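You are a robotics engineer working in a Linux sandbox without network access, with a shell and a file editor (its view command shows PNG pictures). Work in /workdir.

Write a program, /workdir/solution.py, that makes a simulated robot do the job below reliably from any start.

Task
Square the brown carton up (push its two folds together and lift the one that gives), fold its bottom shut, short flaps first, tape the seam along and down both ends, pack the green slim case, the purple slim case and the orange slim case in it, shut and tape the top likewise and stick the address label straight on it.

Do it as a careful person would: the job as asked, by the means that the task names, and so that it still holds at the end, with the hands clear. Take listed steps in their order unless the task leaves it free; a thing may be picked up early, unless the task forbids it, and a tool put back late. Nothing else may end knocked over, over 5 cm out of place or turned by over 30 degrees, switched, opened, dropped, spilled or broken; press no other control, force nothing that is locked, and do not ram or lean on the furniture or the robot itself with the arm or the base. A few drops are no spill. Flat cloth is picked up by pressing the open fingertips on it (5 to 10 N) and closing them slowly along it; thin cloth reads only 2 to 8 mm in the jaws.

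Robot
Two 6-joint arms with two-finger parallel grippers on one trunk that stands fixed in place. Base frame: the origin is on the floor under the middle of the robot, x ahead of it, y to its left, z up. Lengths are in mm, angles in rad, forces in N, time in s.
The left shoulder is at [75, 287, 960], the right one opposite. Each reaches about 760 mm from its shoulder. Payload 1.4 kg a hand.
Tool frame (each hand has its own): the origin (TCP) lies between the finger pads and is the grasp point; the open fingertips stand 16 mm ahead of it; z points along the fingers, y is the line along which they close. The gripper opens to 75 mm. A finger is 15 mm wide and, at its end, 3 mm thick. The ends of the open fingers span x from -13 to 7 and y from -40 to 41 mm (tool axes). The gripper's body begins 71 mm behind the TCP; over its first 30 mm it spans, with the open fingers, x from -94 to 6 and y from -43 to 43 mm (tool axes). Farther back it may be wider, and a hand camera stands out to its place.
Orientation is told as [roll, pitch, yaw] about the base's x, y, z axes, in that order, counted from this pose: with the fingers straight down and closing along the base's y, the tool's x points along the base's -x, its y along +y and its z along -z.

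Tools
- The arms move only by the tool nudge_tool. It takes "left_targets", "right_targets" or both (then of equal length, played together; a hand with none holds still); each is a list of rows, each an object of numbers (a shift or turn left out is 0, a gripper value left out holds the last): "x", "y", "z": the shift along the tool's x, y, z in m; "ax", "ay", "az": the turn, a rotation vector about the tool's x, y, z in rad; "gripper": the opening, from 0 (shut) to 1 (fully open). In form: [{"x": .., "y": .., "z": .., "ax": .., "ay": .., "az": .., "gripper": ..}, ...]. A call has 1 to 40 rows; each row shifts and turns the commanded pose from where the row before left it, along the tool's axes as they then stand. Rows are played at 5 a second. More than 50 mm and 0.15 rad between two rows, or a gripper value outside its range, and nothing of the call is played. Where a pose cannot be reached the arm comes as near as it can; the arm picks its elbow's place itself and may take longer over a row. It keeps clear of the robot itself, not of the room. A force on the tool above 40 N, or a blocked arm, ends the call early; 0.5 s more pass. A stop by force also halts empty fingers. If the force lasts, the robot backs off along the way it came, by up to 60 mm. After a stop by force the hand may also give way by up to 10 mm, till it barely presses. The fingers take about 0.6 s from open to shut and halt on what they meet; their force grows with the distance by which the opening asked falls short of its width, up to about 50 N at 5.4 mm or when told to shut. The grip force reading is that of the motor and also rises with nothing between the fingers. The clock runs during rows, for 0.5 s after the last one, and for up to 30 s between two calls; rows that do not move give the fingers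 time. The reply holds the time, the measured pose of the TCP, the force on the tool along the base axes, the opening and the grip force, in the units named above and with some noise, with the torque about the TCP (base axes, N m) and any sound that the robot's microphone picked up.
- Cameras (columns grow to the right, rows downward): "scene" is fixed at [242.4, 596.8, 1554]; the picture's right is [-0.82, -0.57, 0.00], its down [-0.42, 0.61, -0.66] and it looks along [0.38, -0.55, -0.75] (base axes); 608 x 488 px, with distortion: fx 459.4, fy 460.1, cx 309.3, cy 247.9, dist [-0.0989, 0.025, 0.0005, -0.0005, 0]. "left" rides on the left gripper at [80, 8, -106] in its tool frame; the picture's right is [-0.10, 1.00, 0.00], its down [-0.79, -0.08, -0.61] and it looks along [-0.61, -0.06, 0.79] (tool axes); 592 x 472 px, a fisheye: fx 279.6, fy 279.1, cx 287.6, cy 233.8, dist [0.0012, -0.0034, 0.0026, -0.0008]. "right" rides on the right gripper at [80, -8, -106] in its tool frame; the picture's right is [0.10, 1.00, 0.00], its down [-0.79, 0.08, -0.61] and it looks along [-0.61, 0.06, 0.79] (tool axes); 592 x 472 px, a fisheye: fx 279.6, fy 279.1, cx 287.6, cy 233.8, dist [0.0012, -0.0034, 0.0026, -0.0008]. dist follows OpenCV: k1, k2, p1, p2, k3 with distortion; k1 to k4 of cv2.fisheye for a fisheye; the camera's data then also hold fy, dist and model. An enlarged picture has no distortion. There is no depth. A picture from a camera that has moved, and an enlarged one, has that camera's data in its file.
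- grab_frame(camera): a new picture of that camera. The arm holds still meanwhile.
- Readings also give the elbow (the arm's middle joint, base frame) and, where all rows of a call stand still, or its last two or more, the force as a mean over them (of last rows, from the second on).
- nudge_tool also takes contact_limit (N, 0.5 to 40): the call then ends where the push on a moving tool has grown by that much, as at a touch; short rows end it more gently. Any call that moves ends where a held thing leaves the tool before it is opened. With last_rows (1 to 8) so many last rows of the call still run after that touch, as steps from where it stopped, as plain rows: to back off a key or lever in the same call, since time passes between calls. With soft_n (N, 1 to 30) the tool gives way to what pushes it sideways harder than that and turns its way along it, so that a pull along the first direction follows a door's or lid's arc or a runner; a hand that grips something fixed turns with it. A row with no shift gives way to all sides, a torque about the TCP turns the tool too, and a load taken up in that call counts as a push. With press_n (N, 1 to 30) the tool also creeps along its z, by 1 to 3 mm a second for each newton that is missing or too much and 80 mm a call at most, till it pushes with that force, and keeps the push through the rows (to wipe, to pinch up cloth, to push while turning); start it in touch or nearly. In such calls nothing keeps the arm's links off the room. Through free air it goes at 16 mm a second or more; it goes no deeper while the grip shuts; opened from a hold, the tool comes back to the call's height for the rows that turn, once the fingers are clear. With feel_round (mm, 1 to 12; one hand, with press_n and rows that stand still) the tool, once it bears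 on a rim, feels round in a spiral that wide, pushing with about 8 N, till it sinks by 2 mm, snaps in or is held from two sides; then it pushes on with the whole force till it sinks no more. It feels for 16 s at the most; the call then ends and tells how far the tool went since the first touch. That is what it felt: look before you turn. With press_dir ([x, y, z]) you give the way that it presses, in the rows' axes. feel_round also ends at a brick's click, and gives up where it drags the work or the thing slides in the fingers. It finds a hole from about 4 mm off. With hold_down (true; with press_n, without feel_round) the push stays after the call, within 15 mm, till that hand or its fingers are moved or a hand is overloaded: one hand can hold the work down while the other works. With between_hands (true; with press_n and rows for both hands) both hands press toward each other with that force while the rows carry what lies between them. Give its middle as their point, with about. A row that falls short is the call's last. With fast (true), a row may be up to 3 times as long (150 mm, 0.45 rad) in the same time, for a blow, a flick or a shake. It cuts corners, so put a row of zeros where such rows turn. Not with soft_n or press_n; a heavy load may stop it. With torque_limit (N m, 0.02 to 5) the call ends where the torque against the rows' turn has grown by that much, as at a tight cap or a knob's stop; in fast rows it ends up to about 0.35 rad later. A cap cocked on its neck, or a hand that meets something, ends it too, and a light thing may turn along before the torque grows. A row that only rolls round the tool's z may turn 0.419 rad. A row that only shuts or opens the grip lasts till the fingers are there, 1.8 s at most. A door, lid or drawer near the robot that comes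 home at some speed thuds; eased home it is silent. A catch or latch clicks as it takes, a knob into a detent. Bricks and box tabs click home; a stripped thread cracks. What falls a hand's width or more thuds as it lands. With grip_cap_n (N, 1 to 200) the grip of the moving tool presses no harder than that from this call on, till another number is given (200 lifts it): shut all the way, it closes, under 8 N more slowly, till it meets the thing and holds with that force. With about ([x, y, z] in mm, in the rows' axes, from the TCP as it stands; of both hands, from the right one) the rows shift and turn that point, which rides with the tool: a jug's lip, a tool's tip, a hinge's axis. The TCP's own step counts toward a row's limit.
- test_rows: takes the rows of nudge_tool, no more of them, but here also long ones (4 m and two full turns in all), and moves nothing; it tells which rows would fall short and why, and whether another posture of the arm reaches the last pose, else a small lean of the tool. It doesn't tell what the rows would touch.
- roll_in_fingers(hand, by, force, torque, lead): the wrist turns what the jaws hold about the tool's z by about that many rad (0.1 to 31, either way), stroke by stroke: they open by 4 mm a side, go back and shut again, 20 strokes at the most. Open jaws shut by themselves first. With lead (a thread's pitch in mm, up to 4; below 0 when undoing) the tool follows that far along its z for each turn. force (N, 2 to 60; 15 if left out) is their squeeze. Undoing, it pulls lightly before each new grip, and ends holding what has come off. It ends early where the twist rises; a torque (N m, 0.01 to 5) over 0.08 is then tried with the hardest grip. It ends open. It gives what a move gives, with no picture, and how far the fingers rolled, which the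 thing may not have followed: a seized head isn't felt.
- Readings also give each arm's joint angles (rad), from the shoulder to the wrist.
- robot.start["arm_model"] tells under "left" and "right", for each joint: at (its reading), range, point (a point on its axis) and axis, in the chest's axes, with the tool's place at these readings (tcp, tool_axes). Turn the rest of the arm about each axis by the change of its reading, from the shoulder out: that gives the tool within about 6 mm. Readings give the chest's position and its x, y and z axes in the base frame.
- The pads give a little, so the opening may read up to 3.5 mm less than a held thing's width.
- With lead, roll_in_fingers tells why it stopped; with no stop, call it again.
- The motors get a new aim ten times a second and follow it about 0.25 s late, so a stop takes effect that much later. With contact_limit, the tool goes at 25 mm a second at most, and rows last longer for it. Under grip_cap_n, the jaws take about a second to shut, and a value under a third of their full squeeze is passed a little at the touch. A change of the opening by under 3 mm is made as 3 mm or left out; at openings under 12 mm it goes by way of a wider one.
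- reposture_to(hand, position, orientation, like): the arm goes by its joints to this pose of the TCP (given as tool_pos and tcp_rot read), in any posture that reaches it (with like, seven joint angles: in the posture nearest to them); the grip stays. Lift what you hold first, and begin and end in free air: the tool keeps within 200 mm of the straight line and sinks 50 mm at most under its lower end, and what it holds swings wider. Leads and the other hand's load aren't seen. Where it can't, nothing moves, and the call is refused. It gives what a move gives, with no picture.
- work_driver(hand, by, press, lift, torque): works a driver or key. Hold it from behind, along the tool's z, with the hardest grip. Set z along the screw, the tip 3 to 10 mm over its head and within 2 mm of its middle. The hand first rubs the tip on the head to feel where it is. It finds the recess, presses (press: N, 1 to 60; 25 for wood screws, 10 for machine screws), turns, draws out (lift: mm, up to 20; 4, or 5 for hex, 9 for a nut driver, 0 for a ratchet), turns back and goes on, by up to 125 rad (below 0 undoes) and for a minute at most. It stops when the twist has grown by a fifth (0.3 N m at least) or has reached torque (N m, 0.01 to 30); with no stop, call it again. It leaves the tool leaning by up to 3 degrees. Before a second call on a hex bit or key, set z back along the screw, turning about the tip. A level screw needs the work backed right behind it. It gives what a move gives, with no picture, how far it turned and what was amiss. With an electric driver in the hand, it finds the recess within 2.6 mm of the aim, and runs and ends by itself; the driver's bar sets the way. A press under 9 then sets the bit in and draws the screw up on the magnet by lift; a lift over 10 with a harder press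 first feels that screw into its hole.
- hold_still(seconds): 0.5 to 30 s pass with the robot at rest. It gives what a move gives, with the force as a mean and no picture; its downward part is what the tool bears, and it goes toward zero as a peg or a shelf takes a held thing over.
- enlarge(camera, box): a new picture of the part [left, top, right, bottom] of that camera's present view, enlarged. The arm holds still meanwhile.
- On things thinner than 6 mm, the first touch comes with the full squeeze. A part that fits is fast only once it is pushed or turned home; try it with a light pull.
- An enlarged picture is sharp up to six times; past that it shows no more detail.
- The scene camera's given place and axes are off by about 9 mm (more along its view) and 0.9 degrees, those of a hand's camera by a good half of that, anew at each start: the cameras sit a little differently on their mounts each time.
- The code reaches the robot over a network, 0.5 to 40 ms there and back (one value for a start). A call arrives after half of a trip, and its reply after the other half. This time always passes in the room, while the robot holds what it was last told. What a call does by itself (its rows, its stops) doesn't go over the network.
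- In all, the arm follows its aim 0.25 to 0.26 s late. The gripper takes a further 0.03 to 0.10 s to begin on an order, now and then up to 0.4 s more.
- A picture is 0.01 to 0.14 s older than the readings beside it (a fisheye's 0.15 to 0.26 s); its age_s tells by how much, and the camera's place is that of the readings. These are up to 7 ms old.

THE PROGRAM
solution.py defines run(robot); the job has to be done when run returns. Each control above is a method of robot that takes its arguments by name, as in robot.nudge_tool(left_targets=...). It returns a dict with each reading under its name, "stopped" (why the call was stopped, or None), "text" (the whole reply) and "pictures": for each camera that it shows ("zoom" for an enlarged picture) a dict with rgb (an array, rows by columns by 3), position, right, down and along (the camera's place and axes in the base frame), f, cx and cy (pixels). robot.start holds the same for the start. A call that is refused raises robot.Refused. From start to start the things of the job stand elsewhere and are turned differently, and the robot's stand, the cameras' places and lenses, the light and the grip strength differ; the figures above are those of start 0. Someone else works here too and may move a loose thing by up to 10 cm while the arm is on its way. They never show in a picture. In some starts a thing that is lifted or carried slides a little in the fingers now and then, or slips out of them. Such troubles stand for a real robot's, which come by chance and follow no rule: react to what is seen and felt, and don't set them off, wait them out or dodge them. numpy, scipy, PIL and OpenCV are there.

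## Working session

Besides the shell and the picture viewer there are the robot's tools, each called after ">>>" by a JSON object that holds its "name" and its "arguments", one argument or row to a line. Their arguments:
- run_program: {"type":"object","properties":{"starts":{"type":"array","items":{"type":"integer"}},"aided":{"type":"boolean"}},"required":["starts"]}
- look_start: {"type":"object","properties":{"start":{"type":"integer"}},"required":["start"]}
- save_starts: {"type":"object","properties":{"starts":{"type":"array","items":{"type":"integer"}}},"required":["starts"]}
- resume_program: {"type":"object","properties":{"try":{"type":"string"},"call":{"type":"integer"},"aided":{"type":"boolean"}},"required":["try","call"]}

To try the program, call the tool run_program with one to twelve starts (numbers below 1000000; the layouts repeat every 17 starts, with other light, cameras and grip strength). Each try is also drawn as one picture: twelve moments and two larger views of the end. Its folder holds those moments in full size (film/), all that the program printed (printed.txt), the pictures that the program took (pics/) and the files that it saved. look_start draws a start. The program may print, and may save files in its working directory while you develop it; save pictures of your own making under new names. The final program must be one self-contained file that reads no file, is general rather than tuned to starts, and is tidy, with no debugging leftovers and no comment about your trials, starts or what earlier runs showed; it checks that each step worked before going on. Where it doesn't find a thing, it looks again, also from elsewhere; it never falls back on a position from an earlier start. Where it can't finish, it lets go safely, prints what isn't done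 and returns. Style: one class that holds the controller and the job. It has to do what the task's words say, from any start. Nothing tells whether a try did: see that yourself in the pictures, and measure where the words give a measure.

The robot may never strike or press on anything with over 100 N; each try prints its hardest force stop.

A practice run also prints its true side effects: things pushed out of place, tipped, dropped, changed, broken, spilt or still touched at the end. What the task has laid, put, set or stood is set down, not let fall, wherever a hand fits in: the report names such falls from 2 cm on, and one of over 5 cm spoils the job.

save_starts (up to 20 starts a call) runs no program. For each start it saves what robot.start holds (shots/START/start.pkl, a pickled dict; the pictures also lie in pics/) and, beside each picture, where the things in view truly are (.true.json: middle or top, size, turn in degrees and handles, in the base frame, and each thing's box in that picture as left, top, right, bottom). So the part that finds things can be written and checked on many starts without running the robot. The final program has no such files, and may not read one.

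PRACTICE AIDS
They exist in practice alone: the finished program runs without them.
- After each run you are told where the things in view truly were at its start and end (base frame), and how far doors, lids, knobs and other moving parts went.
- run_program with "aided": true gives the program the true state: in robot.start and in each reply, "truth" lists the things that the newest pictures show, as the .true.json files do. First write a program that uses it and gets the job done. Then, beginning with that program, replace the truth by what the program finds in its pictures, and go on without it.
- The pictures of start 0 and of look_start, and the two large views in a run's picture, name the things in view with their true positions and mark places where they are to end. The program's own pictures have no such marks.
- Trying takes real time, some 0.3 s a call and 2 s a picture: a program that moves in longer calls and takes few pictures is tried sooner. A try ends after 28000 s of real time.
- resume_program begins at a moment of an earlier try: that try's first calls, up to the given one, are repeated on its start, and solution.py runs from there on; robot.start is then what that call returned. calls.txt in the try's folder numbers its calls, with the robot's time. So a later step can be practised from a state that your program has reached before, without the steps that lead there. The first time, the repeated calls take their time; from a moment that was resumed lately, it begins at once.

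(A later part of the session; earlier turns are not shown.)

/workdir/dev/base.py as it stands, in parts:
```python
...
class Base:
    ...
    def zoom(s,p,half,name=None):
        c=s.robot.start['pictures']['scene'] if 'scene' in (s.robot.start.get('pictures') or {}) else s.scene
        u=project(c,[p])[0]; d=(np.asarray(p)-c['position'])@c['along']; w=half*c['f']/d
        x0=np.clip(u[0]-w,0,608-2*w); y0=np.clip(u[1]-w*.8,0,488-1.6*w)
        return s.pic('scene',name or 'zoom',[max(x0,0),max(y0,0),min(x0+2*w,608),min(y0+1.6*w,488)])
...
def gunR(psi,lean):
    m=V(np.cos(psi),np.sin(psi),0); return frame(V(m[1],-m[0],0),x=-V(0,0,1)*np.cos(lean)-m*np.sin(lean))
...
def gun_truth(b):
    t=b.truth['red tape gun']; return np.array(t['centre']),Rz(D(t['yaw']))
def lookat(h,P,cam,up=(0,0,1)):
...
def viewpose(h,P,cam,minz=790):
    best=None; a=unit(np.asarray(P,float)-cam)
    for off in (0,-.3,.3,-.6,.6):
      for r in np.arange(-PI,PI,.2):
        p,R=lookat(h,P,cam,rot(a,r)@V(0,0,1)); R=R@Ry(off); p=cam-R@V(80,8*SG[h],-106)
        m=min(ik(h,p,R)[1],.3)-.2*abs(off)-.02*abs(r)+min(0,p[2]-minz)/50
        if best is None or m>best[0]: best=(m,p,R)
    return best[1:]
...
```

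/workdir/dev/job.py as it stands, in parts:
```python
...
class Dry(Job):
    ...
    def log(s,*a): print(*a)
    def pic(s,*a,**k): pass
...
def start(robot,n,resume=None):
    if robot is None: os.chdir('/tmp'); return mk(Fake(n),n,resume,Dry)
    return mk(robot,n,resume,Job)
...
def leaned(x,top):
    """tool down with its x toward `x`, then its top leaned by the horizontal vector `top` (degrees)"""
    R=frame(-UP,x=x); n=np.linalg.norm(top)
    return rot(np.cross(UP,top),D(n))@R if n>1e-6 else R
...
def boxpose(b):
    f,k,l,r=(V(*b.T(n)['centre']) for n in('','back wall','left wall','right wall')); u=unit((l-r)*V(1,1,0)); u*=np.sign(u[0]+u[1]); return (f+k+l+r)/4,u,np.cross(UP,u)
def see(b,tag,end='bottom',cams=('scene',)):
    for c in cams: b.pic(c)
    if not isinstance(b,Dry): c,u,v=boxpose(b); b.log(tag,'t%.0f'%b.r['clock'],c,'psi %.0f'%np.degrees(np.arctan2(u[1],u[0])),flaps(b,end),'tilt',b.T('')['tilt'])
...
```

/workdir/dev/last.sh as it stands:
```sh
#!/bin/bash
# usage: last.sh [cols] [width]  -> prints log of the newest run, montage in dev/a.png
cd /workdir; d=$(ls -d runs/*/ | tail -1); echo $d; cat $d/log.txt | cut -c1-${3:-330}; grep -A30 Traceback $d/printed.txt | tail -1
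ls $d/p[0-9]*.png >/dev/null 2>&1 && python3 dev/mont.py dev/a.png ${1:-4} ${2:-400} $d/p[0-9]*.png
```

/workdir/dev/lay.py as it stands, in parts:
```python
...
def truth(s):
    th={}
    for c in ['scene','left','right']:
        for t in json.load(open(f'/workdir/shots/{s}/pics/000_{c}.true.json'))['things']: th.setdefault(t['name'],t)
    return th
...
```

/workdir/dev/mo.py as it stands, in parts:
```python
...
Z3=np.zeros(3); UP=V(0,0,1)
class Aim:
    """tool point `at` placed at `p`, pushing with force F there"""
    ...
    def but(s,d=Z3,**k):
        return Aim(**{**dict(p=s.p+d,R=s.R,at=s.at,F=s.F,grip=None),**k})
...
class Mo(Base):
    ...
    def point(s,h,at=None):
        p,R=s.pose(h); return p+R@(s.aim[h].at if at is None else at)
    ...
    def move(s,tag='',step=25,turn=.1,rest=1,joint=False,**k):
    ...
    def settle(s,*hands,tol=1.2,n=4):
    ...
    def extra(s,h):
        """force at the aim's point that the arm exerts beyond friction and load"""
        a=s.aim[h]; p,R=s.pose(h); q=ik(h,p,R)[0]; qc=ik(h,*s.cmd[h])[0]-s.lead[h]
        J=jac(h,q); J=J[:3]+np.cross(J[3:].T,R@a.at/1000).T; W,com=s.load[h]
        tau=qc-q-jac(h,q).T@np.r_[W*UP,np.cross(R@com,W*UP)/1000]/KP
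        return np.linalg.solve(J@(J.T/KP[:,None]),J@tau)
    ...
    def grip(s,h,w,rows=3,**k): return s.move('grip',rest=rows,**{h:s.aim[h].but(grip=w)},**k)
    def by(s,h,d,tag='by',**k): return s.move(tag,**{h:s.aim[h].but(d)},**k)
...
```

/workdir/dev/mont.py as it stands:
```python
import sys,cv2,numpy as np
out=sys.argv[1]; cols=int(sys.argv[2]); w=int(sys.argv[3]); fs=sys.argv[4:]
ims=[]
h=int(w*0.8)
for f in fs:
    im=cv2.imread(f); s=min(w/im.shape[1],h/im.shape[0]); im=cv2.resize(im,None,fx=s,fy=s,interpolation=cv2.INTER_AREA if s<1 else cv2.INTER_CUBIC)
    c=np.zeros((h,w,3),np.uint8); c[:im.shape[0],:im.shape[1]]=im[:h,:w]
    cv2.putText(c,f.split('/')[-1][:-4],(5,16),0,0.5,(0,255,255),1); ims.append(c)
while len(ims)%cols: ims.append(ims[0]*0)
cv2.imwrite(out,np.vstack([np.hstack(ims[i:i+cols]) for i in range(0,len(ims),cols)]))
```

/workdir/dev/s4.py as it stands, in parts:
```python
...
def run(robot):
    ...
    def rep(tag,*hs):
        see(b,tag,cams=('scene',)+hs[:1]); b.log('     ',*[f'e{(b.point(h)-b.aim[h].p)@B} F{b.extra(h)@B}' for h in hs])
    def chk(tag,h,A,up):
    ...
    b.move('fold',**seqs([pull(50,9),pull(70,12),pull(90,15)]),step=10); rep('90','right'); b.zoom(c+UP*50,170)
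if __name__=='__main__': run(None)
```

View /workdir/dev/a.png

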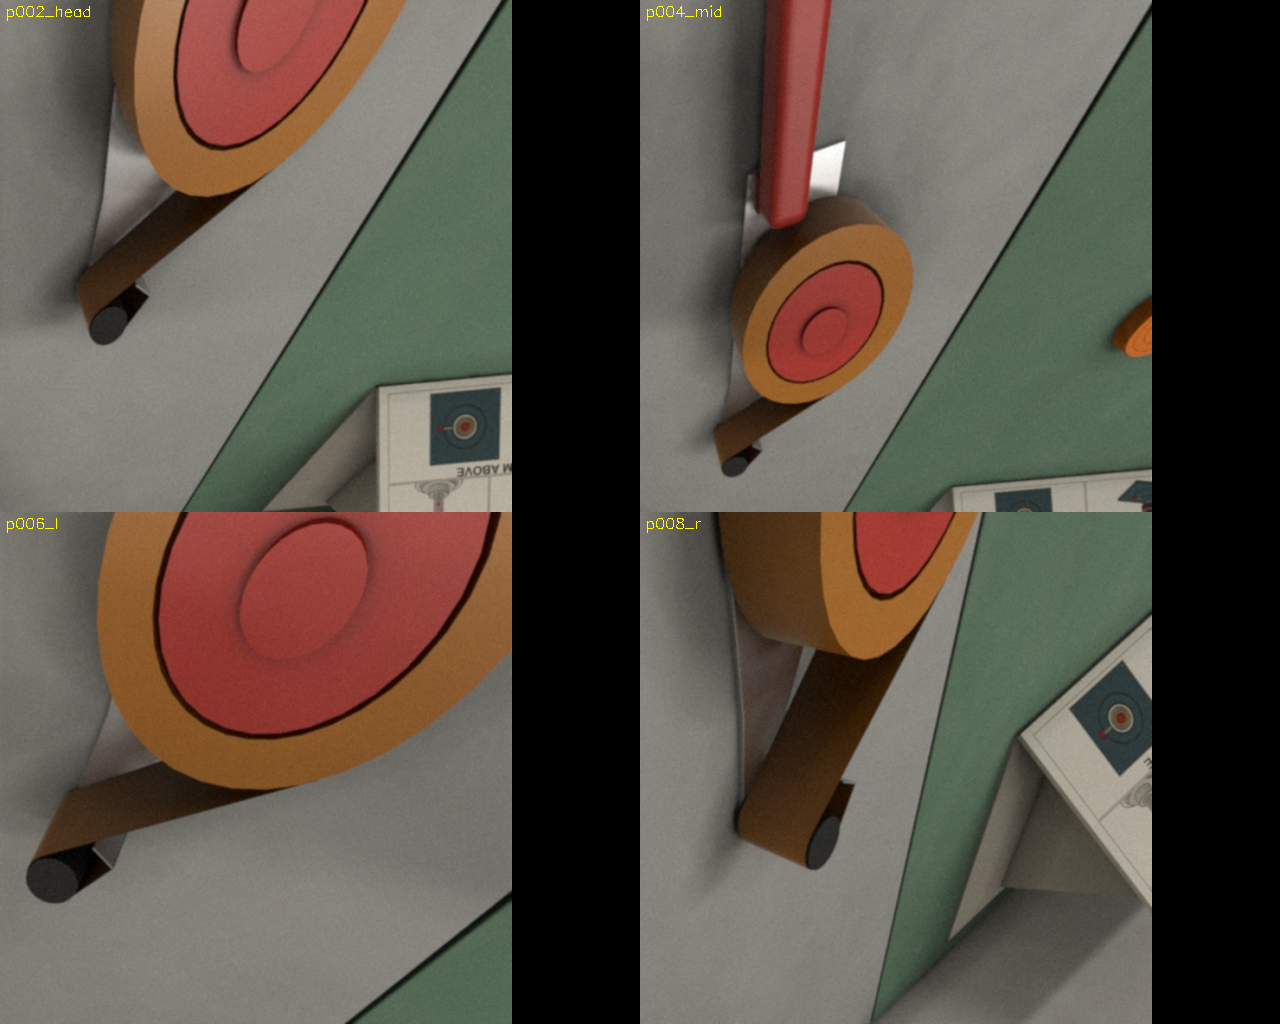

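```bash
cd /workdir; ls runs/002*/pics/*.png runs/003*/pics/*.png | head -30 | xargs -n1 basename | tr '\n' ' '; python3 dev/mont.py dev/a.png 4 380 runs/002*/pics/00[1-8]_zoom.png
```

```text
000_left.png 000_right.png 000_scene.png 000_left.png 000_right.png 000_scene.png 001_zoom.png 002_zoom.png 003_zoom.png 004_zoom.png 005_zoom.png 006_zoom.png 007_zoom.png 008_zoom.png 009_zoom.png [ WARN:0@0.006] global loadsave.cpp:275 findDecoder imread_('runs/002*/pics/00[1-8]_zoom.png'): can't open/read file: check file path/integrity
Traceback (most recent call last):
  File "/workdir/dev/mont.py", line 6, in <module>
    im=cv2.imread(f); s=min(w/im.shape[1],h/im.shape[0]); im=cv2.resize(im,None,fx=s,fy=s,interpolation=cv2.INTER_AREA if s<1 else cv2.INTER_CUBIC)
                              ^^^^^^^^
AttributeError: 'NoneType' object has no attribute 'shape'
```

View /workdir/dev/a.png

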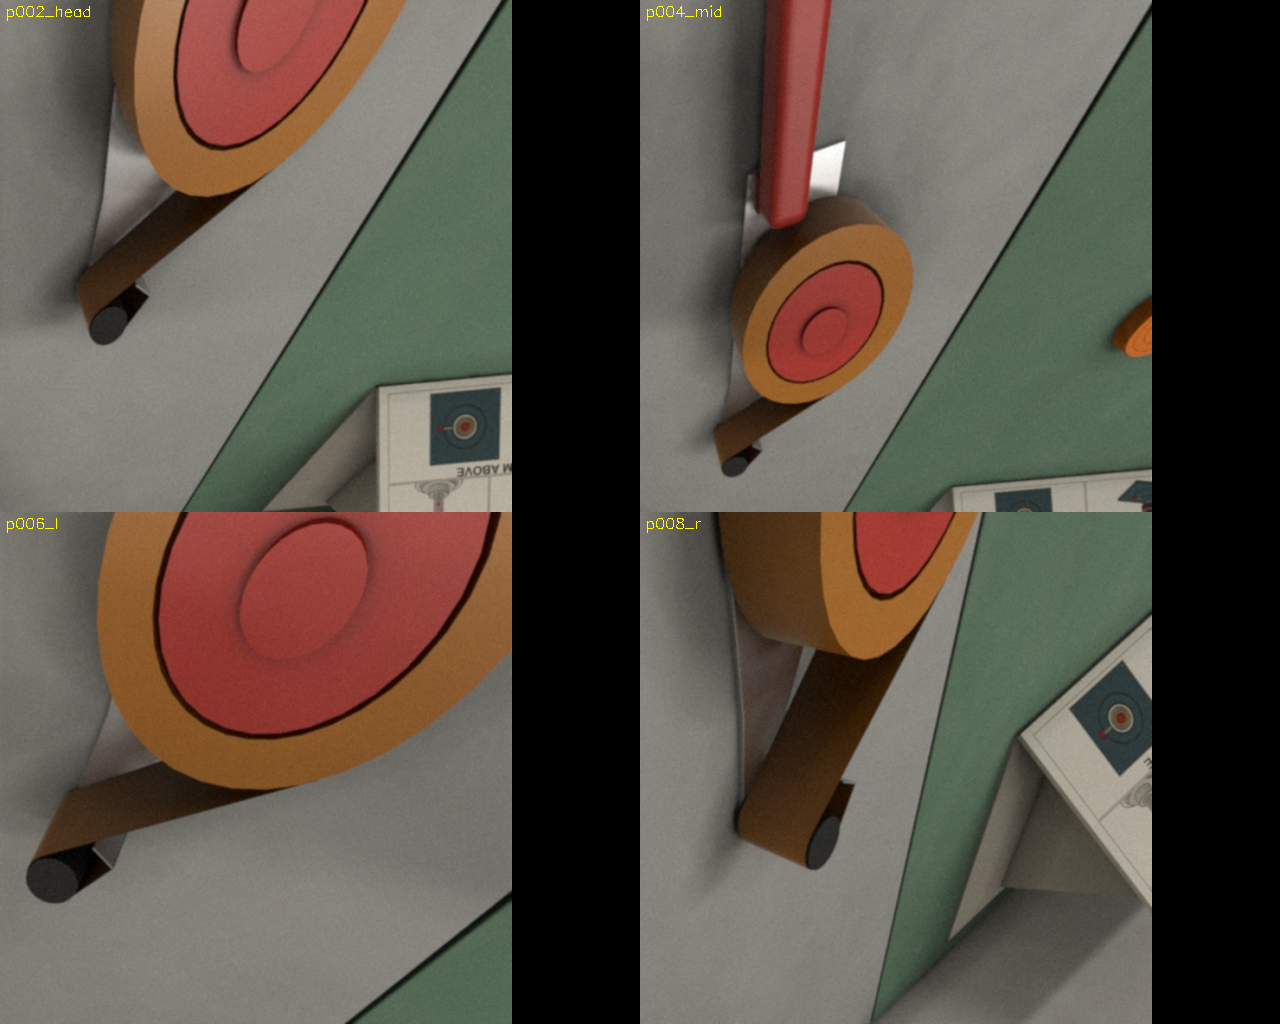

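```bash
cd /workdir; python3 dev/mont.py dev/a.png 3 420 runs/003*/pics/00[1-9]_zoom.png; python3 -c "
import cv2; print(cv2.imread('dev/a.png').shape)"
```

```text
(1008, 1260, 3)
```

View /workdir/dev/a.png

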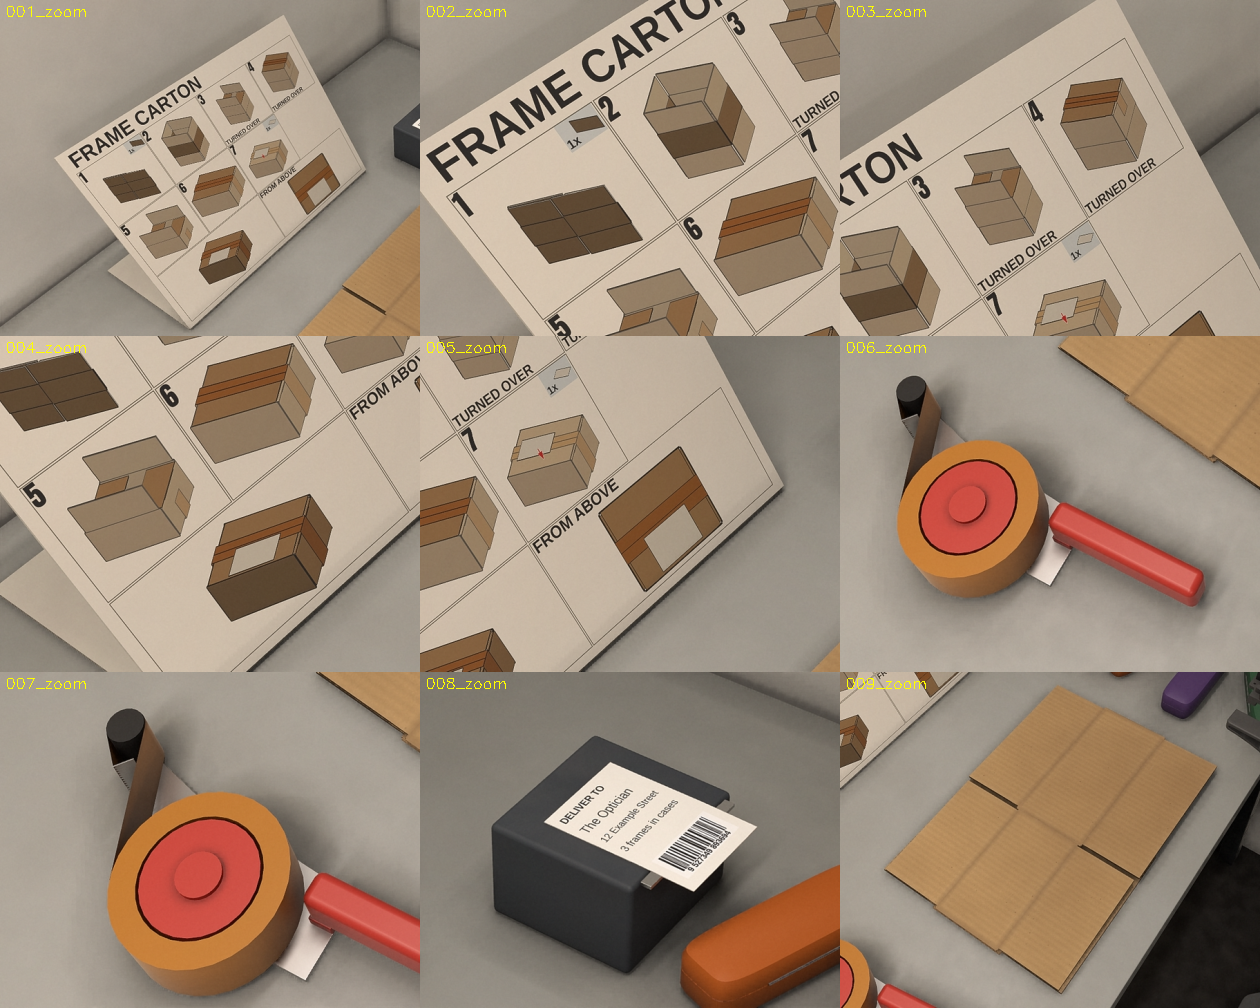

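```bash
cd /workdir; cat >> dev/job.py <<'E'
def fetch_gun(b):
    h='left'; c,G=gun_truth(b); R=G@R0; p=c+G@V(-75,-16,0); p[2]=765
    b.move('gun',left=Aim(p+UP*100,R,grip=55),joint=True); b.move('gun',left=Aim(p,R)); b.grip(h,0,rows=4,grip_cap_n=200)
    R2=Rz(D(108))@R0; p2=V(400,375,765); b.load[h]=(5,V(-100,15,0))
    b.move('turn',left=[Aim(p+UP*45,R),Aim(p2+UP*45,R2),Aim(p2+UP*4,R2)]); b.load[h]=(0,Z3); b.move('set',left=Aim(p2,R2)); b.grip(h,55); b.by(h,UP*110); b.pic('left')
    c,G=gun_truth(b); p=c+G@V(-45,-16,0); p[2]=765; R=G@Rz(PI)@R0
    b.move('gun',left=[Aim(p+UP*100,Rz(D(20))@R0),Aim(p+UP*100,R),Aim(p,R)]); b.grip(h,0,rows=4); b.load[h]=(5,GCOM); b.by(h,UP*130)
def roller(p,psi,lean,F=Z3): return Aim(p,gunR(psi,D(lean)),ROLLER,F)
E
cat > solution.py <<'E'
import sys; sys.path.insert(0,'/workdir/dev')
from job import *
def run(robot):
    b=start(robot,4,('057_start4',128)); b.quiet=True
    c,u,v=boxpose(b); B=np.c_[u,v,UP]; psi=np.arctan2(u[1],u[0]); top=c+UP*52.5
    def rep(tag,*hs):
        see(b,tag,cams=('right',)); b.log('     ',*[f'e{(b.point(h)-b.aim[h].p)@B} F{b.extra(h)@B}' for h in hs]); b.zoom(b.point('left'),130,tag)
    b.by('right',u*45,'shift'); rep('shift','right')
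    if robot: b.pic('scene'); b.pic('left')
    else: b.truth['red tape gun']=dict(centre=[469,484,769],yaw=10)
    if robot: fetch_gun(b)
    else: b.aim['left']=Aim(V(390,400,895),Rz(D(-72))@R0); b.load['left']=(5,GCOM)
    b.move('bring',left=roller(top-u*160+v*130+UP*30,psi,0),joint=True); b.move('bring',left=[roller(top-u*160+UP*20,psi,0),roller(top-u*145-UP*50,psi,0)]); b.settle('left'); rep('near','left')
    b.log(sorted(b.truth))
    b.move('press',left=roller(top-u*122-UP*50,psi,0,u*5),step=8); rep('press','left')
    b.move('up',left=roller(top-u*122-UP*5,psi,0,u*5+UP*2),step=8); rep('up','left')
    b.move('edge',left=[roller(top-u*118+UP*8,psi,0,u*5-UP*3),roller(top-u*105+UP*12,psi,0,u*2-UP*8),roller(top-u*30+UP*12,psi,0,u*2-UP*10)],step=8); rep('top','left','right')
    b.log(sorted(b.truth))
if __name__=='__main__': run(None)
E
python3 solution.py | cut -c1-150
```

```text
shift r [442.5  57.8 928.5] m0.29 [0.5, 0.79, 1.09, 1.07, 0.99, 1.77]
      e[0. 0. 0.] F[ -0.  -0. -15.]
bring l [196.8  75.8 957.2] m0.46 [0.94, -1.07, 2.47, 0.17, 1.24, 0.0]
bring l [249.4 -44.  877.2] m0.45 [1.07, -0.41, 2.6, -0.62, 1.37, 0.0]
      e[-0. -0.  0.] F[-0.  0.  0.]
['address label', 'brown carton', 'brown carton back bottom flap', 'brown carton back top flap', 'brown carton back wall', 'brown carton front bottom 
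press l [271.4 -37.2 877.2] m0.47 [0.97, -0.38, 2.59, -0.64, 1.27, 0.0]
      e[-0. -0.  0.] F[5. 0. 0.]
up l [271.4 -37.2 922.2] m0.62 [0.97, -0.44, 2.44, -0.42, 1.27, 0.0]
      e[-0. -0.  0.] F[5. 0. 2.]
edge l [359.3 -10.1 939.2] m0.79 [0.64, -0.27, 2.26, -0.42, 0.94, 0.0]
      e[-0. -0.  0.] F[  2.   0. -10.] e[0. 0. 0.] F[ -0.  -0. -15.]
['address label', 'brown carton', 'brown carton back bottom flap', 'brown carton back top flap', 'brown carton back wall', 'brown carton front bottom /workdir/dev/mo.py:64: UserWarning: Gimbal lock detected. Setting third angle to zero since it is not possible to uniquely determine all angles.
  r=s.play(tag,**{h:v+[v[-1]]*rest for h,v in rows.items()},**k)
```

```bash
cd /workdir; python3 - <<'E'
s=open('solution.py').read()
s=s.replace("b.by('right',u*45,'shift'); rep('shift','right')","a=b.aim['right']; b.move('shift',right=[a.but(UP*15,F=-UP*7),a.but(UP*15+u*40,F=-UP*7),a.but(u*40-v*8)]); rep('shift','right')\n    c,u,v=boxpose(b); B=np.c_[u,v,UP]; psi=np.arctan2(u[1],u[0]); top=c+UP*52.5")
s=s.replace("b.log(sorted(b.truth))","b.log([n for n in b.truth if 'carton' not in n])")
open('solution.py','w').write(s)
E
```

```text
(no output)
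```

>>> {"name": "resume_program", "arguments": {
  "try": "057_start4",
  "call": 128,
  "aided": true
}}

```text
start 4: the program ran to its end; ended at 241 s after 33 calls; force stops 0; side effects: parcel front bottom is still touched; parcel gun is still touched; picture: runs/058_start4/film.png
truly, at the start (base frame, mm): brown carton middle [435.0, 235.0, 742.0], turned -90.0 degrees; green slim case middle [317.0, -175.0, 759.0], turned -90.0 degrees; brown carton inside top [390.0, 235.0, 828.0], turned -90.0 degrees; purple slim case middle [401.0, -175.0, 759.0], turned -90.0 degrees; orange slim case middle [485.0, -175.0, 759.0], turned -90.0 degrees; address label middle [605.0, -180.0, 815.0], turned -90.0 degrees; brown carton right bottom flap middle [345.0, 40.0, 745.0], turned to -0.0 degrees (shut 90.0, open 0.0); brown carton back bottom flap middle [341.0, 65.0, 752.0], turned to 0.0 degrees (shut 90.0, open 0.0); brown carton back wall middle [435.0, 65.0, 752.0], turned to 178.0 degrees (shut 90.0, open 0.0); brown carton front bottom flap middle [341.0, 235.0, 742.0], turned to 0.0 degrees (shut 90.0, open 0.0); brown carton left bottom flap middle [345.0, 260.0, 749.0], turned to 0.0 degrees (shut 90.0, open 0.0); brown carton back top flap middle [529.0, 65.0, 752.0], turned to 0.0 degrees (shut 90.0, open 0.0); brown carton left wall middle [435.0, 260.0, 749.0], turned to 2.0 degrees (shut 90.0, open 0.0); label feeder middle [631.0, -180.0, 777.0], turned -90.0 degrees; brown carton front top flap middle [529.0, 235.0, 742.0], turned to 0.0 degrees (shut 90.0, open 0.0); brown carton left top flap middle [525.0, 260.0, 749.0], turned to 0.0 degrees (shut 90.0, open 0.0)
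truly, at the end (base frame, mm): brown carton middle [411.0, 71.0, 876.0], turned -164.0 degrees; green slim case middle [321.0, -191.0, 759.0], turned -90.0 degrees; brown carton inside top [434.0, -12.0, 920.0], turned -164.0 degrees; address label middle [605.0, -180.0, 815.0], turned -90.0 degrees; brown carton front bottom flap middle [422.0, 30.0, 926.0], turned to 90.3 degrees (shut 90.0, open 0.0); red tape gun middle [357.0, -30.0, 1081.0], turned -53.0 degrees; brown carton left bottom flap middle [501.0, 6.0, 922.0], turned to 90.0 degrees (shut 90.0, open 0.0); brown carton right bottom flap middle [369.0, -30.0, 922.0], turned to 90.0 degrees (shut 90.0, open 0.0); brown carton back bottom flap middle [447.0, -54.0, 926.0], turned to 89.6 degrees (shut 90.0, open 0.0); brown carton left wall middle [542.0, 18.0, 875.0], turned to 90.4 degrees (shut 90.0, open 0.0); brown carton right wall middle [327.0, -42.0, 875.0], turned to 90.4 degrees (shut 90.0, open 0.0); brown carton back wall middle [459.0, -96.0, 875.0], turned to 89.6 degrees (shut 90.0, open 0.0); brown carton front top flap middle [409.0, 78.0, 782.0], turned to -8.0 degrees (shut 90.0, open 0.0); brown carton left top flap middle [542.0, 18.0, 785.0], turned to 0.0 degrees (shut 90.0, open 0.0); brown carton right top flap middle [328.0, -41.0, 785.0], turned to 1.2 degrees (shut 90.0, open 0.0); label feeder middle [631.0, -180.0, 777.0], turned -90.0 degrees
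truly, parts that move: brown carton right bottom flap turns from 90 (shut) to 0 (open) degrees: -0 at the start, -0 to 134.7 on the way, 90 at the end; brown carton back bottom flap turns from 90 (shut) to 0 (open) degrees: 0 at the start, -0.7 to 89.6 on the way, 89.6 at the end; brown carton back wall turns from 90 (shut) to 0 (open) degrees: 178 at the start, 86.9 to 178 on the way, 89.6 at the end; brown carton front bottom flap turns from 90 (shut) to 0 (open) degrees: 0 at the start, -0.3 to 90.3 on the way, 90.3 at the end; brown carton left bottom flap turns from 90 (shut) to 0 (open) degrees: 0 at the start, -0.6 to 124.1 on the way, 90 at the end; brown carton back top flap turns from 90 (shut) to 0 (open) degrees: 0 at the start, -0.8 to 16.7 on the way, 7.6 at the end; brown carton left wall turns from 90 (shut) to 0 (open) degrees: 2 at the start, 2 to 93.1 on the way, 90.4 at the end; brown carton front top flap turns from 90 (shut) to 0 (open) degrees: 0 at the start, -8 to 2.5 on the way, -8 at the end
```

```bash
cd /workdir; cat > dev/l.sh <<'E'
#!/bin/bash
cd /workdir; dev/last.sh ${1:-4} ${2:-380} | tail -n +2 | grep -v " T " | tr '\n' '~' | sed 's/~     / /g; s/ tilt 90//g; s/  */ /g' | tr '~' '\n'
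E
chmod +x dev/l.sh; dev/l.sh 4 380
```

```text
shift t192 [431.5 -5.8 876. ] psi 16 l 90 r 90 f 90 b 81 sq 90 e[-11.6 3.9 -3.1] F[ 1.2 -0.8 -14.7]
near t233 [432.5 -8.2 876. ] psi 16 l 90 r 90 f 90 b 82 sq 90 e[ 1.4 -1.2 1.2] F[-0.2 0.6 0.4]
['green slim case', 'purple slim case', 'orange slim case', 'address label', 'red tape gun', 'label feeder', 'leaflet']
press t235 [432.5 -8.2 876. ] psi 16 l 90 r 90 f 90 b 82 sq 90 e[ 8.1 -3.7 6.6] F[ 4.3 0.4 -0.1]
up t237 [433.5 -8.2 876. ] psi 16 l 90 r 90 f 90 b 82 sq 90 e[ 58.6 -16.9 57.9] F[ 1.4 -1.9 -2.3]
top t241 [434.8 -12.2 875.2] psi 16 l 90 r 90 f 90 b 90 sq 90 e[10.8 2. -1.2] F[ 0.9 0.2 -9.1] e[-11.1 -2.8 -3.7] F[ 1.4 1.1 -15.3]
['green slim case', 'purple slim case', 'orange slim case', 'address label', 'red tape gun', 'label feeder', 'leaflet']
```

View /workdir/dev/a.png

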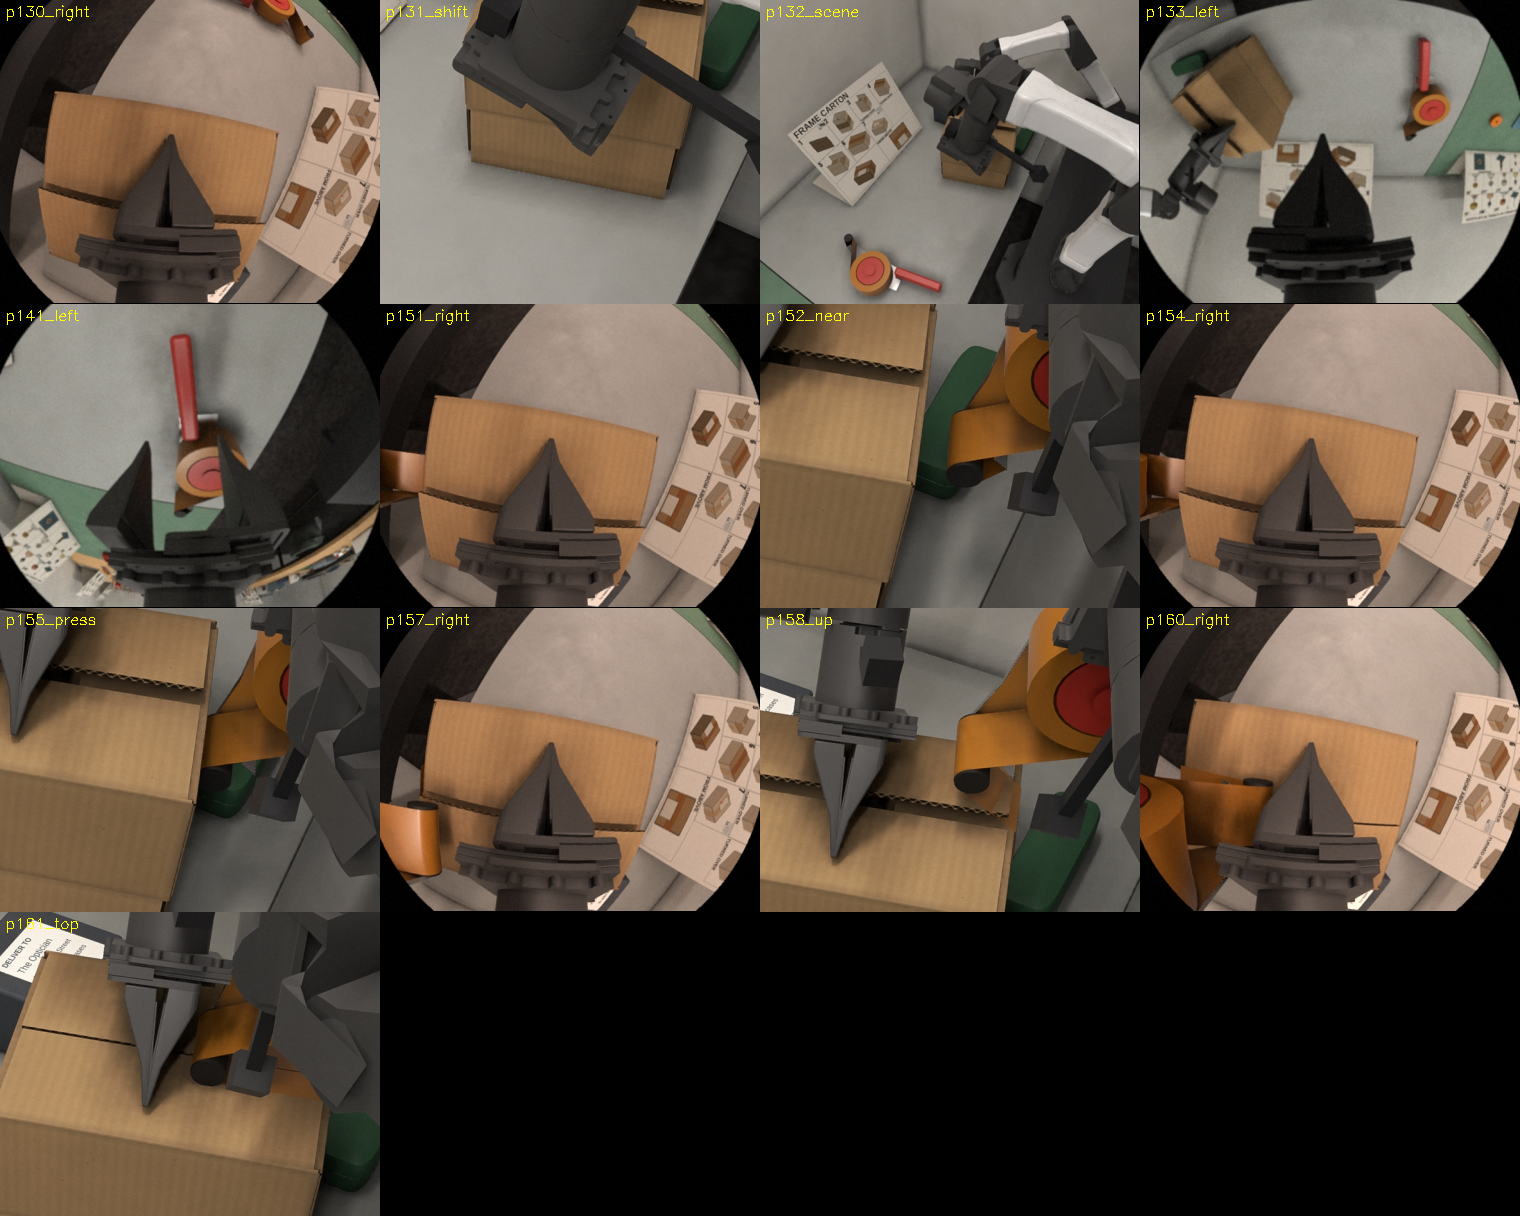

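```bash
cd /workdir; python3 dev/mont.py dev/a.png 2 760 runs/058_start4/p158_up.png runs/058_start4/p161_top.png
grep -n "nudge" runs/058_start4/calls.txt | tail -8
```

```text
146:146 229.5 s nudge_tool
147:147 230.5 s nudge_tool
148:148 231.4 s nudge_tool
149:149 232.4 s nudge_tool
150:150 233.4 s nudge_tool
153:153 234.8 s nudge_tool
156:156 236.9 s nudge_tool
159:159 240.8 s nudge_tool
```

View /workdir/dev/a.png

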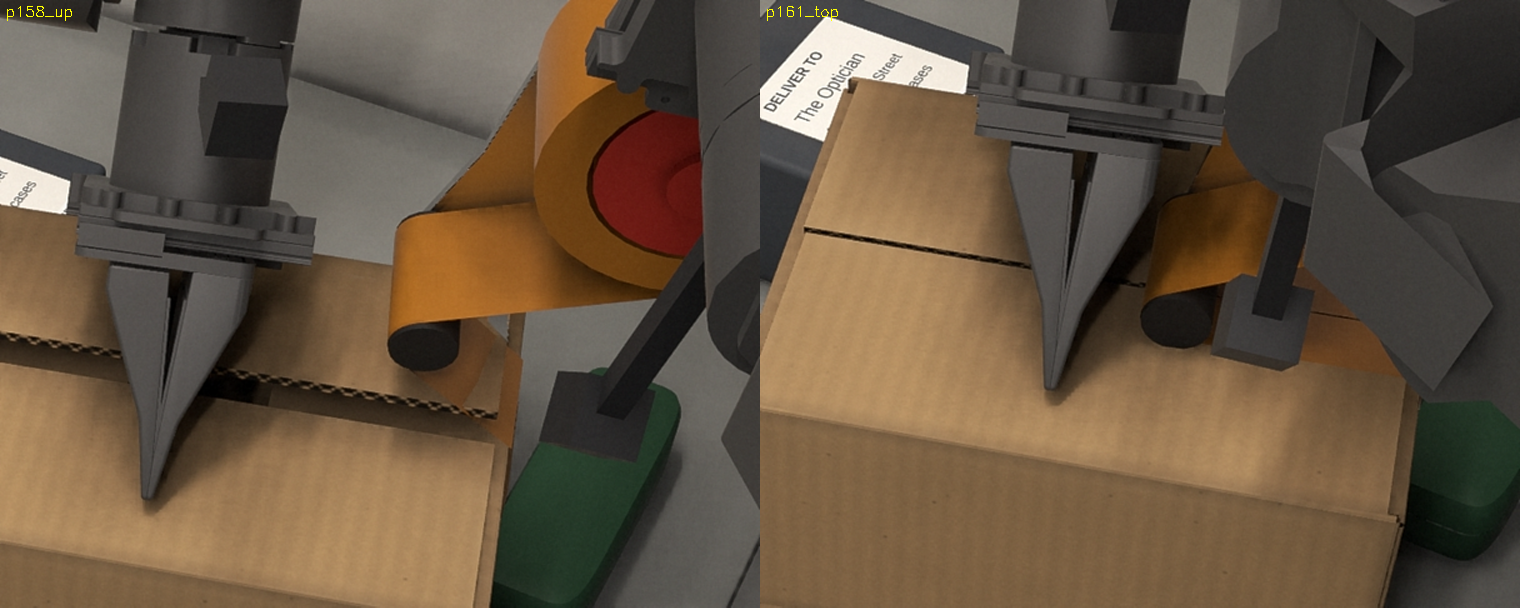

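```bash
cd /workdir; cat > solution.py <<'E'
import sys; sys.path.insert(0,'/workdir/dev')
from job import *
def run(robot):
    b=start(robot,4,('058_start4',150)); b.quiet=True
    c,u,v=boxpose(b); B=np.c_[u,v,UP]; psi=np.arctan2(u[1],u[0]); top=c+UP*52.5
    def rep(tag,*hs,cam=None):
        b.zoom(b.point('left')-u*15,100,tag); see(b,tag,cams=()); b.log('     ',*[f'e{(b.point(h)-b.aim[h].p)@B} F{b.extra(h)@B}' for h in hs])
        if cam: hz(b,'right',b.point('left'),110,tag)
    def go(tag,*L,step=8):
        r=b.move(tag,left=[roller(top+u*x+UP*z,psi,l,u*fx+UP*fz) for x,z,l,fx,fz in L],step=step,turn=.06)
        if robot: [b.log(l) for l in r['text'].split('\n') if 'sound' in l or 'hear' in l]
    go('press',(-122,-55,0,3.5,0)); go('climb',(-122,-20,0,3.5,0),(-122,-8,0,1,0)); rep('climb','left')
    go('lift',(-120,40,0,0,0)); rep('lift','left')
    go('over',(-95,30,0,0,0)); rep('over','left')
    go('top',(-90,12,0,0,-8),(-30,12,0,0,-8)); rep('top','left','right')
    a=b.aim['right']; RR=leaned(-u,-v*40-u*15)
    b.move('off',right=[a.but(F=Z3),a.but(UP*40-v*30,F=Z3),Aim(top+u*10-v*66+UP*30,RR,TIP),Aim(top+u*10-v*66,RR,TIP,-UP*10)]); rep('side','left','right')
    go('run',(60,12,10,0,-8),(95,12,30,0,-8),(108,12,35,0,-3)); rep('end','left')
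    go('edge',(120,8,38,0,0),(122,-10,38,-3,0),(122,-55,38,-3,0)); rep('down','left','right')
    go('lean',(122,-55,52,-3,0)); rep('lean52','left')
    go('lean',(122,-55,25,-3,0)); rep('lean25','left')
    go('away',(160,-65,25,0,0)); rep('away','left')
    go('away',(190,20,25,0,0)); rep('away2','left')
    b.move('away',left=roller(top+u*100+v*230+UP*40,psi,10)); b.zoom(top,170,'all'); see(b,'all',cams=())
if __name__=='__main__': run(None)
E
python3 solution.py 2>&1| grep -v "^  *e" | cut -c1-150
```

```text
/workdir/dev/mo.py:64: UserWarning: Gimbal lock detected. Setting third angle to zero since it is not possible to uniquely determine all angles.
  r=s.play(tag,**{h:v+[v[-1]]*rest for h,v in rows.items()},**k)
press l [315.  -41.  873.5] m0.55 [0.82, -0.23, 2.5, -0.71, 1.09, 0.0]
climb l [315.  -41.  920.5] m0.70 [0.82, -0.3, 2.36, -0.48, 1.09, 0.0]
lift l [316.9 -40.5 968.5] m0.87 [0.81, -0.33, 2.18, -0.28, 1.09, 0.0]
over l [341.  -33.8 958.5] m0.87 [0.73, -0.28, 2.19, -0.34, 1.01, 0.0]
top l [403.6 -16.3 940.5] m0.79 [0.56, -0.11, 2.12, -0.45, 0.83, 0.0]
off r [459.9 -69.1 928.5] m0.64 [0.26, 0.61, 1.33, 0.89, 0.88, 0.1]
run l [536.5  20.8 940.5] m0.32 [0.17, 0.82, 0.95, -0.2, 0.44, 0.61]
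edge l [550.   24.5 873.5] m0.34 [0.15, 0.97, 0.97, -0.37, 0.42, 0.66]
   !! margin lean left -0.01 [0.12, 1.41, 0.24, -0.08, 0.39, 0.91]
lean l [550.   24.5 873.5] m-0.01 [0.12, 1.41, 0.24, -0.08, 0.39, 0.91]
lean l [550.   24.5 873.5] m0.43 [0.19, 0.74, 1.3, -0.47, 0.46, 0.44]
away l [586.6  34.8 863.5] m0.40 [0.16, 0.91, 1.04, -0.38, 0.43, 0.44]
   !! margin away left -0.14 [0.14, 1.16, 0.24, 0.17, 0.41, 0.44]
Traceback (most recent call last):
  File "/workdir/solution.py", line 25, in <module>
    if __name__=='__main__': run(None)
                             ~~~^^^^^^
  File "/workdir/solution.py", line 23, in run
    go('away',(190,20,25,0,0)); rep('away2','left')
    ~~^^^^^^^^^^^^^^^^^^^^^^^^
  File "/workdir/solution.py", line 10, in go
    r=b.move(tag,left=[roller(top+u*x+UP*z,psi,l,u*fx+UP*fz) for x,z,l,fx,fz in L],step=step,turn=.06)
  File "/workdir/dev/mo.py", line 63, in move
    if worst<-0.03: raise RuntimeError('margin '+tag)
                    ^^^^^^^^^^^^^^^^^^^^^^^^^^^^^^^^^
RuntimeError: margin away
```

```bash
cd /workdir; python3 - <<'E'
s=open('solution.py').read()
s=s.replace("(122,-55,52,-3,0)","(122,-55,47,-3,0)").replace("(190,20,25,0,0)","(175,30,5,0,0)").replace("top+u*100+v*230+UP*40","top+u*20+v*230+UP*40")
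s=s.replace("if __name__","""    b.move('off',right=b.aim['right'].but(UP*70-v*40,F=Z3))
    for s in(1,-1):
        p,R=viewpose('right',top+u*s*100-UP*20,top+u*s*(190 if s>0 else 210)-v*120+UP*110,minz=960); b.move('look',right=Aim(p,R),joint=True); b.pic('right'); hz(b,'right',top+u*s*110-UP*20,110); see(b,'look',cams=())
if __name__""")
open('solution.py','w').write(s)
E
python3 solution.py 2>&1| grep -v "^  *e" | cut -c1-150 | tail -8
```

```text
                             ~~~^^^^^^
  File "/workdir/solution.py", line 24, in run
    b.move('away',left=roller(top+u*20+v*230+UP*40,psi,10)); b.zoom(top,170,'all'); see(b,'all',cams=())
    ~~~~~~^^^^^^^^^^^^^^^^^^^^^^^^^^^^^^^^^^^^^^^^^^^^^^^^^
  File "/workdir/dev/mo.py", line 63, in move
    if worst<-0.03: raise RuntimeError('margin '+tag)
                    ^^^^^^^^^^^^^^^^^^^^^^^^^^^^^^^^^
RuntimeError: margin away
```

>>> {"name": "resume_program", "arguments": {
  "try": "058_start4",
  "call": 150,
  "aided": true
}}

```text
start 4: the program crashed; ended at 252 s after 12 calls; force stops 0; side effects: parcel back bottom is still touched; parcel gun is still touched; picture: runs/059_start4/film.png
truly, at the start (base frame, mm): brown carton middle [435.0, 235.0, 742.0], turned -90.0 degrees; green slim case middle [317.0, -175.0, 759.0], turned -90.0 degrees; brown carton inside top [390.0, 235.0, 828.0], turned -90.0 degrees; purple slim case middle [401.0, -175.0, 759.0], turned -90.0 degrees; orange slim case middle [485.0, -175.0, 759.0], turned -90.0 degrees; address label middle [605.0, -180.0, 815.0], turned -90.0 degrees; brown carton right bottom flap middle [345.0, 40.0, 745.0], turned to -0.0 degrees (shut 90.0, open 0.0); brown carton back bottom flap middle [341.0, 65.0, 752.0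], turned to 0.0 degrees (shut 90.0, open 0.0); brown carton back wall middle [435.0, 65.0, 752.0], turned to 178.0 degrees (shut 90.0, open 0.0); brown carton front bottom flap middle [341.0, 235.0, 742.0], turned to 0.0 degrees (shut 90.0, open 0.0); brown carton left bottom flap middle [345.0, 260.0, 749.0], turned to 0.0 degrees (shut 90.0, open 0.0); brown carton back top flap middle [529.0, 65.0, 752.0], turned to 0.0 degrees (shut 90.0, open 0.0); brown carton left wall middle [435.0, 260.0, 749.0], turned to 2.0 degrees (shut 90.0, open 0.0); label feeder middle [631.0, -180.0, 777.0], turned -90.0 degrees; brown carton front top flap middle [529.0, 235.0, 742.0], turned to 0.0 degrees (shut 90.0, open 0.0); brown carton left top flap middle [525.0, 260.0, 749.0], turned to 0.0 degrees (shut 90.0, open 0.0)
truly, at the end (base frame, mm): brown carton middle [407.0, 83.0, 876.0], turned -164.0 degrees; green slim case middle [321.0, -191.0, 759.0], turned -90.0 degrees; brown carton inside top [431.0, -1.0, 921.0], turned -164.0 degrees; purple slim case middle [403.0, -180.0, 759.0], turned -91.0 degrees; orange slim case middle [485.0, -175.0, 759.0], turned -90.0 degrees; address label middle [605.0, -180.0, 815.0], turned -90.0 degrees; brown carton back bottom flap middle [446.0, -54.0, 956.0], turned to 47.5 degrees (shut 90.0, open 0.0); brown carton back wall middle [454.0, -85.0, 876.0], turned to 90.0 degrees (shut 90.0, open 0.0); brown carton left bottom flap middle [497.0, 17.0, 925.0], turned to 87.5 degrees (shut 90.0, open 0.0); brown carton right bottom flap middle [365.0, -20.0, 925.0], turned to 87.5 degrees (shut 90.0, open 0.0); brown carton front bottom flap middle [417.0, 49.0, 953.0], turned to 52.6 degrees (shut 90.0, open 0.0); brown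 carton right wall middle [323.0, -31.0, 876.0], turned to 90.0 degrees (shut 90.0, open 0.0); brown carton back top flap middle [453.0, -81.0, 783.0], turned to 4.5 degrees (shut 90.0, open 0.0); brown carton left top flap middle [538.0, 29.0, 786.0], turned to 0.0 degrees (shut 90.0, open 0.0); brown carton right top flap middle [324.0, -31.0, 786.0], turned to 1.2 degrees (shut 90.0, open 0.0); brown carton front top flap middle [407.0, 82.0, 783.0], turned to 0.5 degrees (shut 90.0, open 0.0)
truly, parts that move: brown carton right bottom flap turns from 90 (shut) to 0 (open) degrees: -0 at the start, -0 to 90 on the way, 87.5 at the end; brown carton back bottom flap turns from 90 (shut) to 0 (open) degrees: 0 at the start, 0 to 81.5 on the way, 47.5 at the end; brown carton back wall turns from 90 (shut) to 0 (open) degrees: 178 at the start, 89.9 to 178 on the way, 90 at the end; brown carton front bottom flap turns from 90 (shut) to 0 (open) degrees: 0 at the start, 0 to 90.3 on the way, 52.6 at the end; brown carton left bottom flap turns from 90 (shut) to 0 (open) degrees: 0 at the start, 0 to 90 on the way, 87.5 at the end; brown carton back top flap turns from 90 (shut) to 0 (open) degrees: 0 at the start, 0 to 4.5 on the way, 4.5 at the end; brown carton left wall turns from 90 (shut) to 0 (open) degrees: 2 at the start, 2 to 90.1 on the way, 90 at the end; brown carton front top flap turns from 90 (shut) to 0 (open) degrees: 0 at the start, -5.2 to 0.5 on the way, 0.5 at the end
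Traceback (most recent call last):
  File "solution.py", line 18, in run
    go('run',(60,12,10,0,-8),(95,12,30,0,-8),(108,12,35,0,-3)); rep('end','left')
    ~~^^^^^^^^^^^^^^^^^^^^^^^^^^^^^^^^^^^^^^^^^^^^^^^^^^^^^^^^
  File "solution.py", line 10, in go
    r=b.move(tag,left=[roller(top+u*x+UP*z,psi,l,u*fx+UP*fz) for x,z,l,fx,fz in L],step=step,turn=.06)
  File "/workdir/dev/mo.py", line 65, in move
    if 'out of reach' in r['text']: raise RuntimeError('reach '+tag+str([l for l in r['text'].split(chr(10)) if 'reach' in l]))
                                    ^^^^^^^^^^^^^^^^^^^^^^^^^^^^^^^^^^^^^^^^^^^^^^^^^^^^^^^^^^^^^^^^^^^^^^^^^^^^^^^^^^^^^^^^^^^
RuntimeError: reach run['left hand out of reach, approached as far as the arm can: row 16 (row 16: the arm is stretched; short by 17.0 mm and 0.035 rad)']
```

```bash
cd /workdir; dev/l.sh 4 400
```

```text
climb t236 [431.5 -5.5 876. ] psi 16 l 89 r 89 f 79 b 78 sq 90 e[251.3 168. -48. ] F[-50.6 -8.9 44.1]
lift t238 [431.5 -5.5 876. ] psi 16 l 89 r 89 f 79 b 78 sq 90 e[239.2 139.3 -49.7] F[-42.6 -7.9 34.6]
over t240 [431.5 -5.5 876. ] psi 16 l 89 r 89 f 79 b 78 sq 90 e[230.5 164.2 -58.3] F[-37.6 -13.5 32.7]
top t243 [431.5 -5.5 876. ] psi 16 l 89 r 89 f 79 b 78 sq 90 e[179.1 247.2 -94. ] F[-17.4 -28.9 14.2] e[-11.8 6.9 8.5] F[ 1.8 -0.2 -16.8]
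side t249 [430.8 -1.5 876. ] psi 16 l 88 r 88 f 53 b 47 sq 90 e[179.6 247.5 -93.6] F[-17.4 -29. 14.1] e[-0.5 8.7 25.8] F[ 1.6 1.5 -15.6]
RuntimeError: reach run['left hand out of reach, approached as far as the arm can: row 16 (row 16: the arm is stretched; short by 17.0 mm and 0.035 rad)']
```

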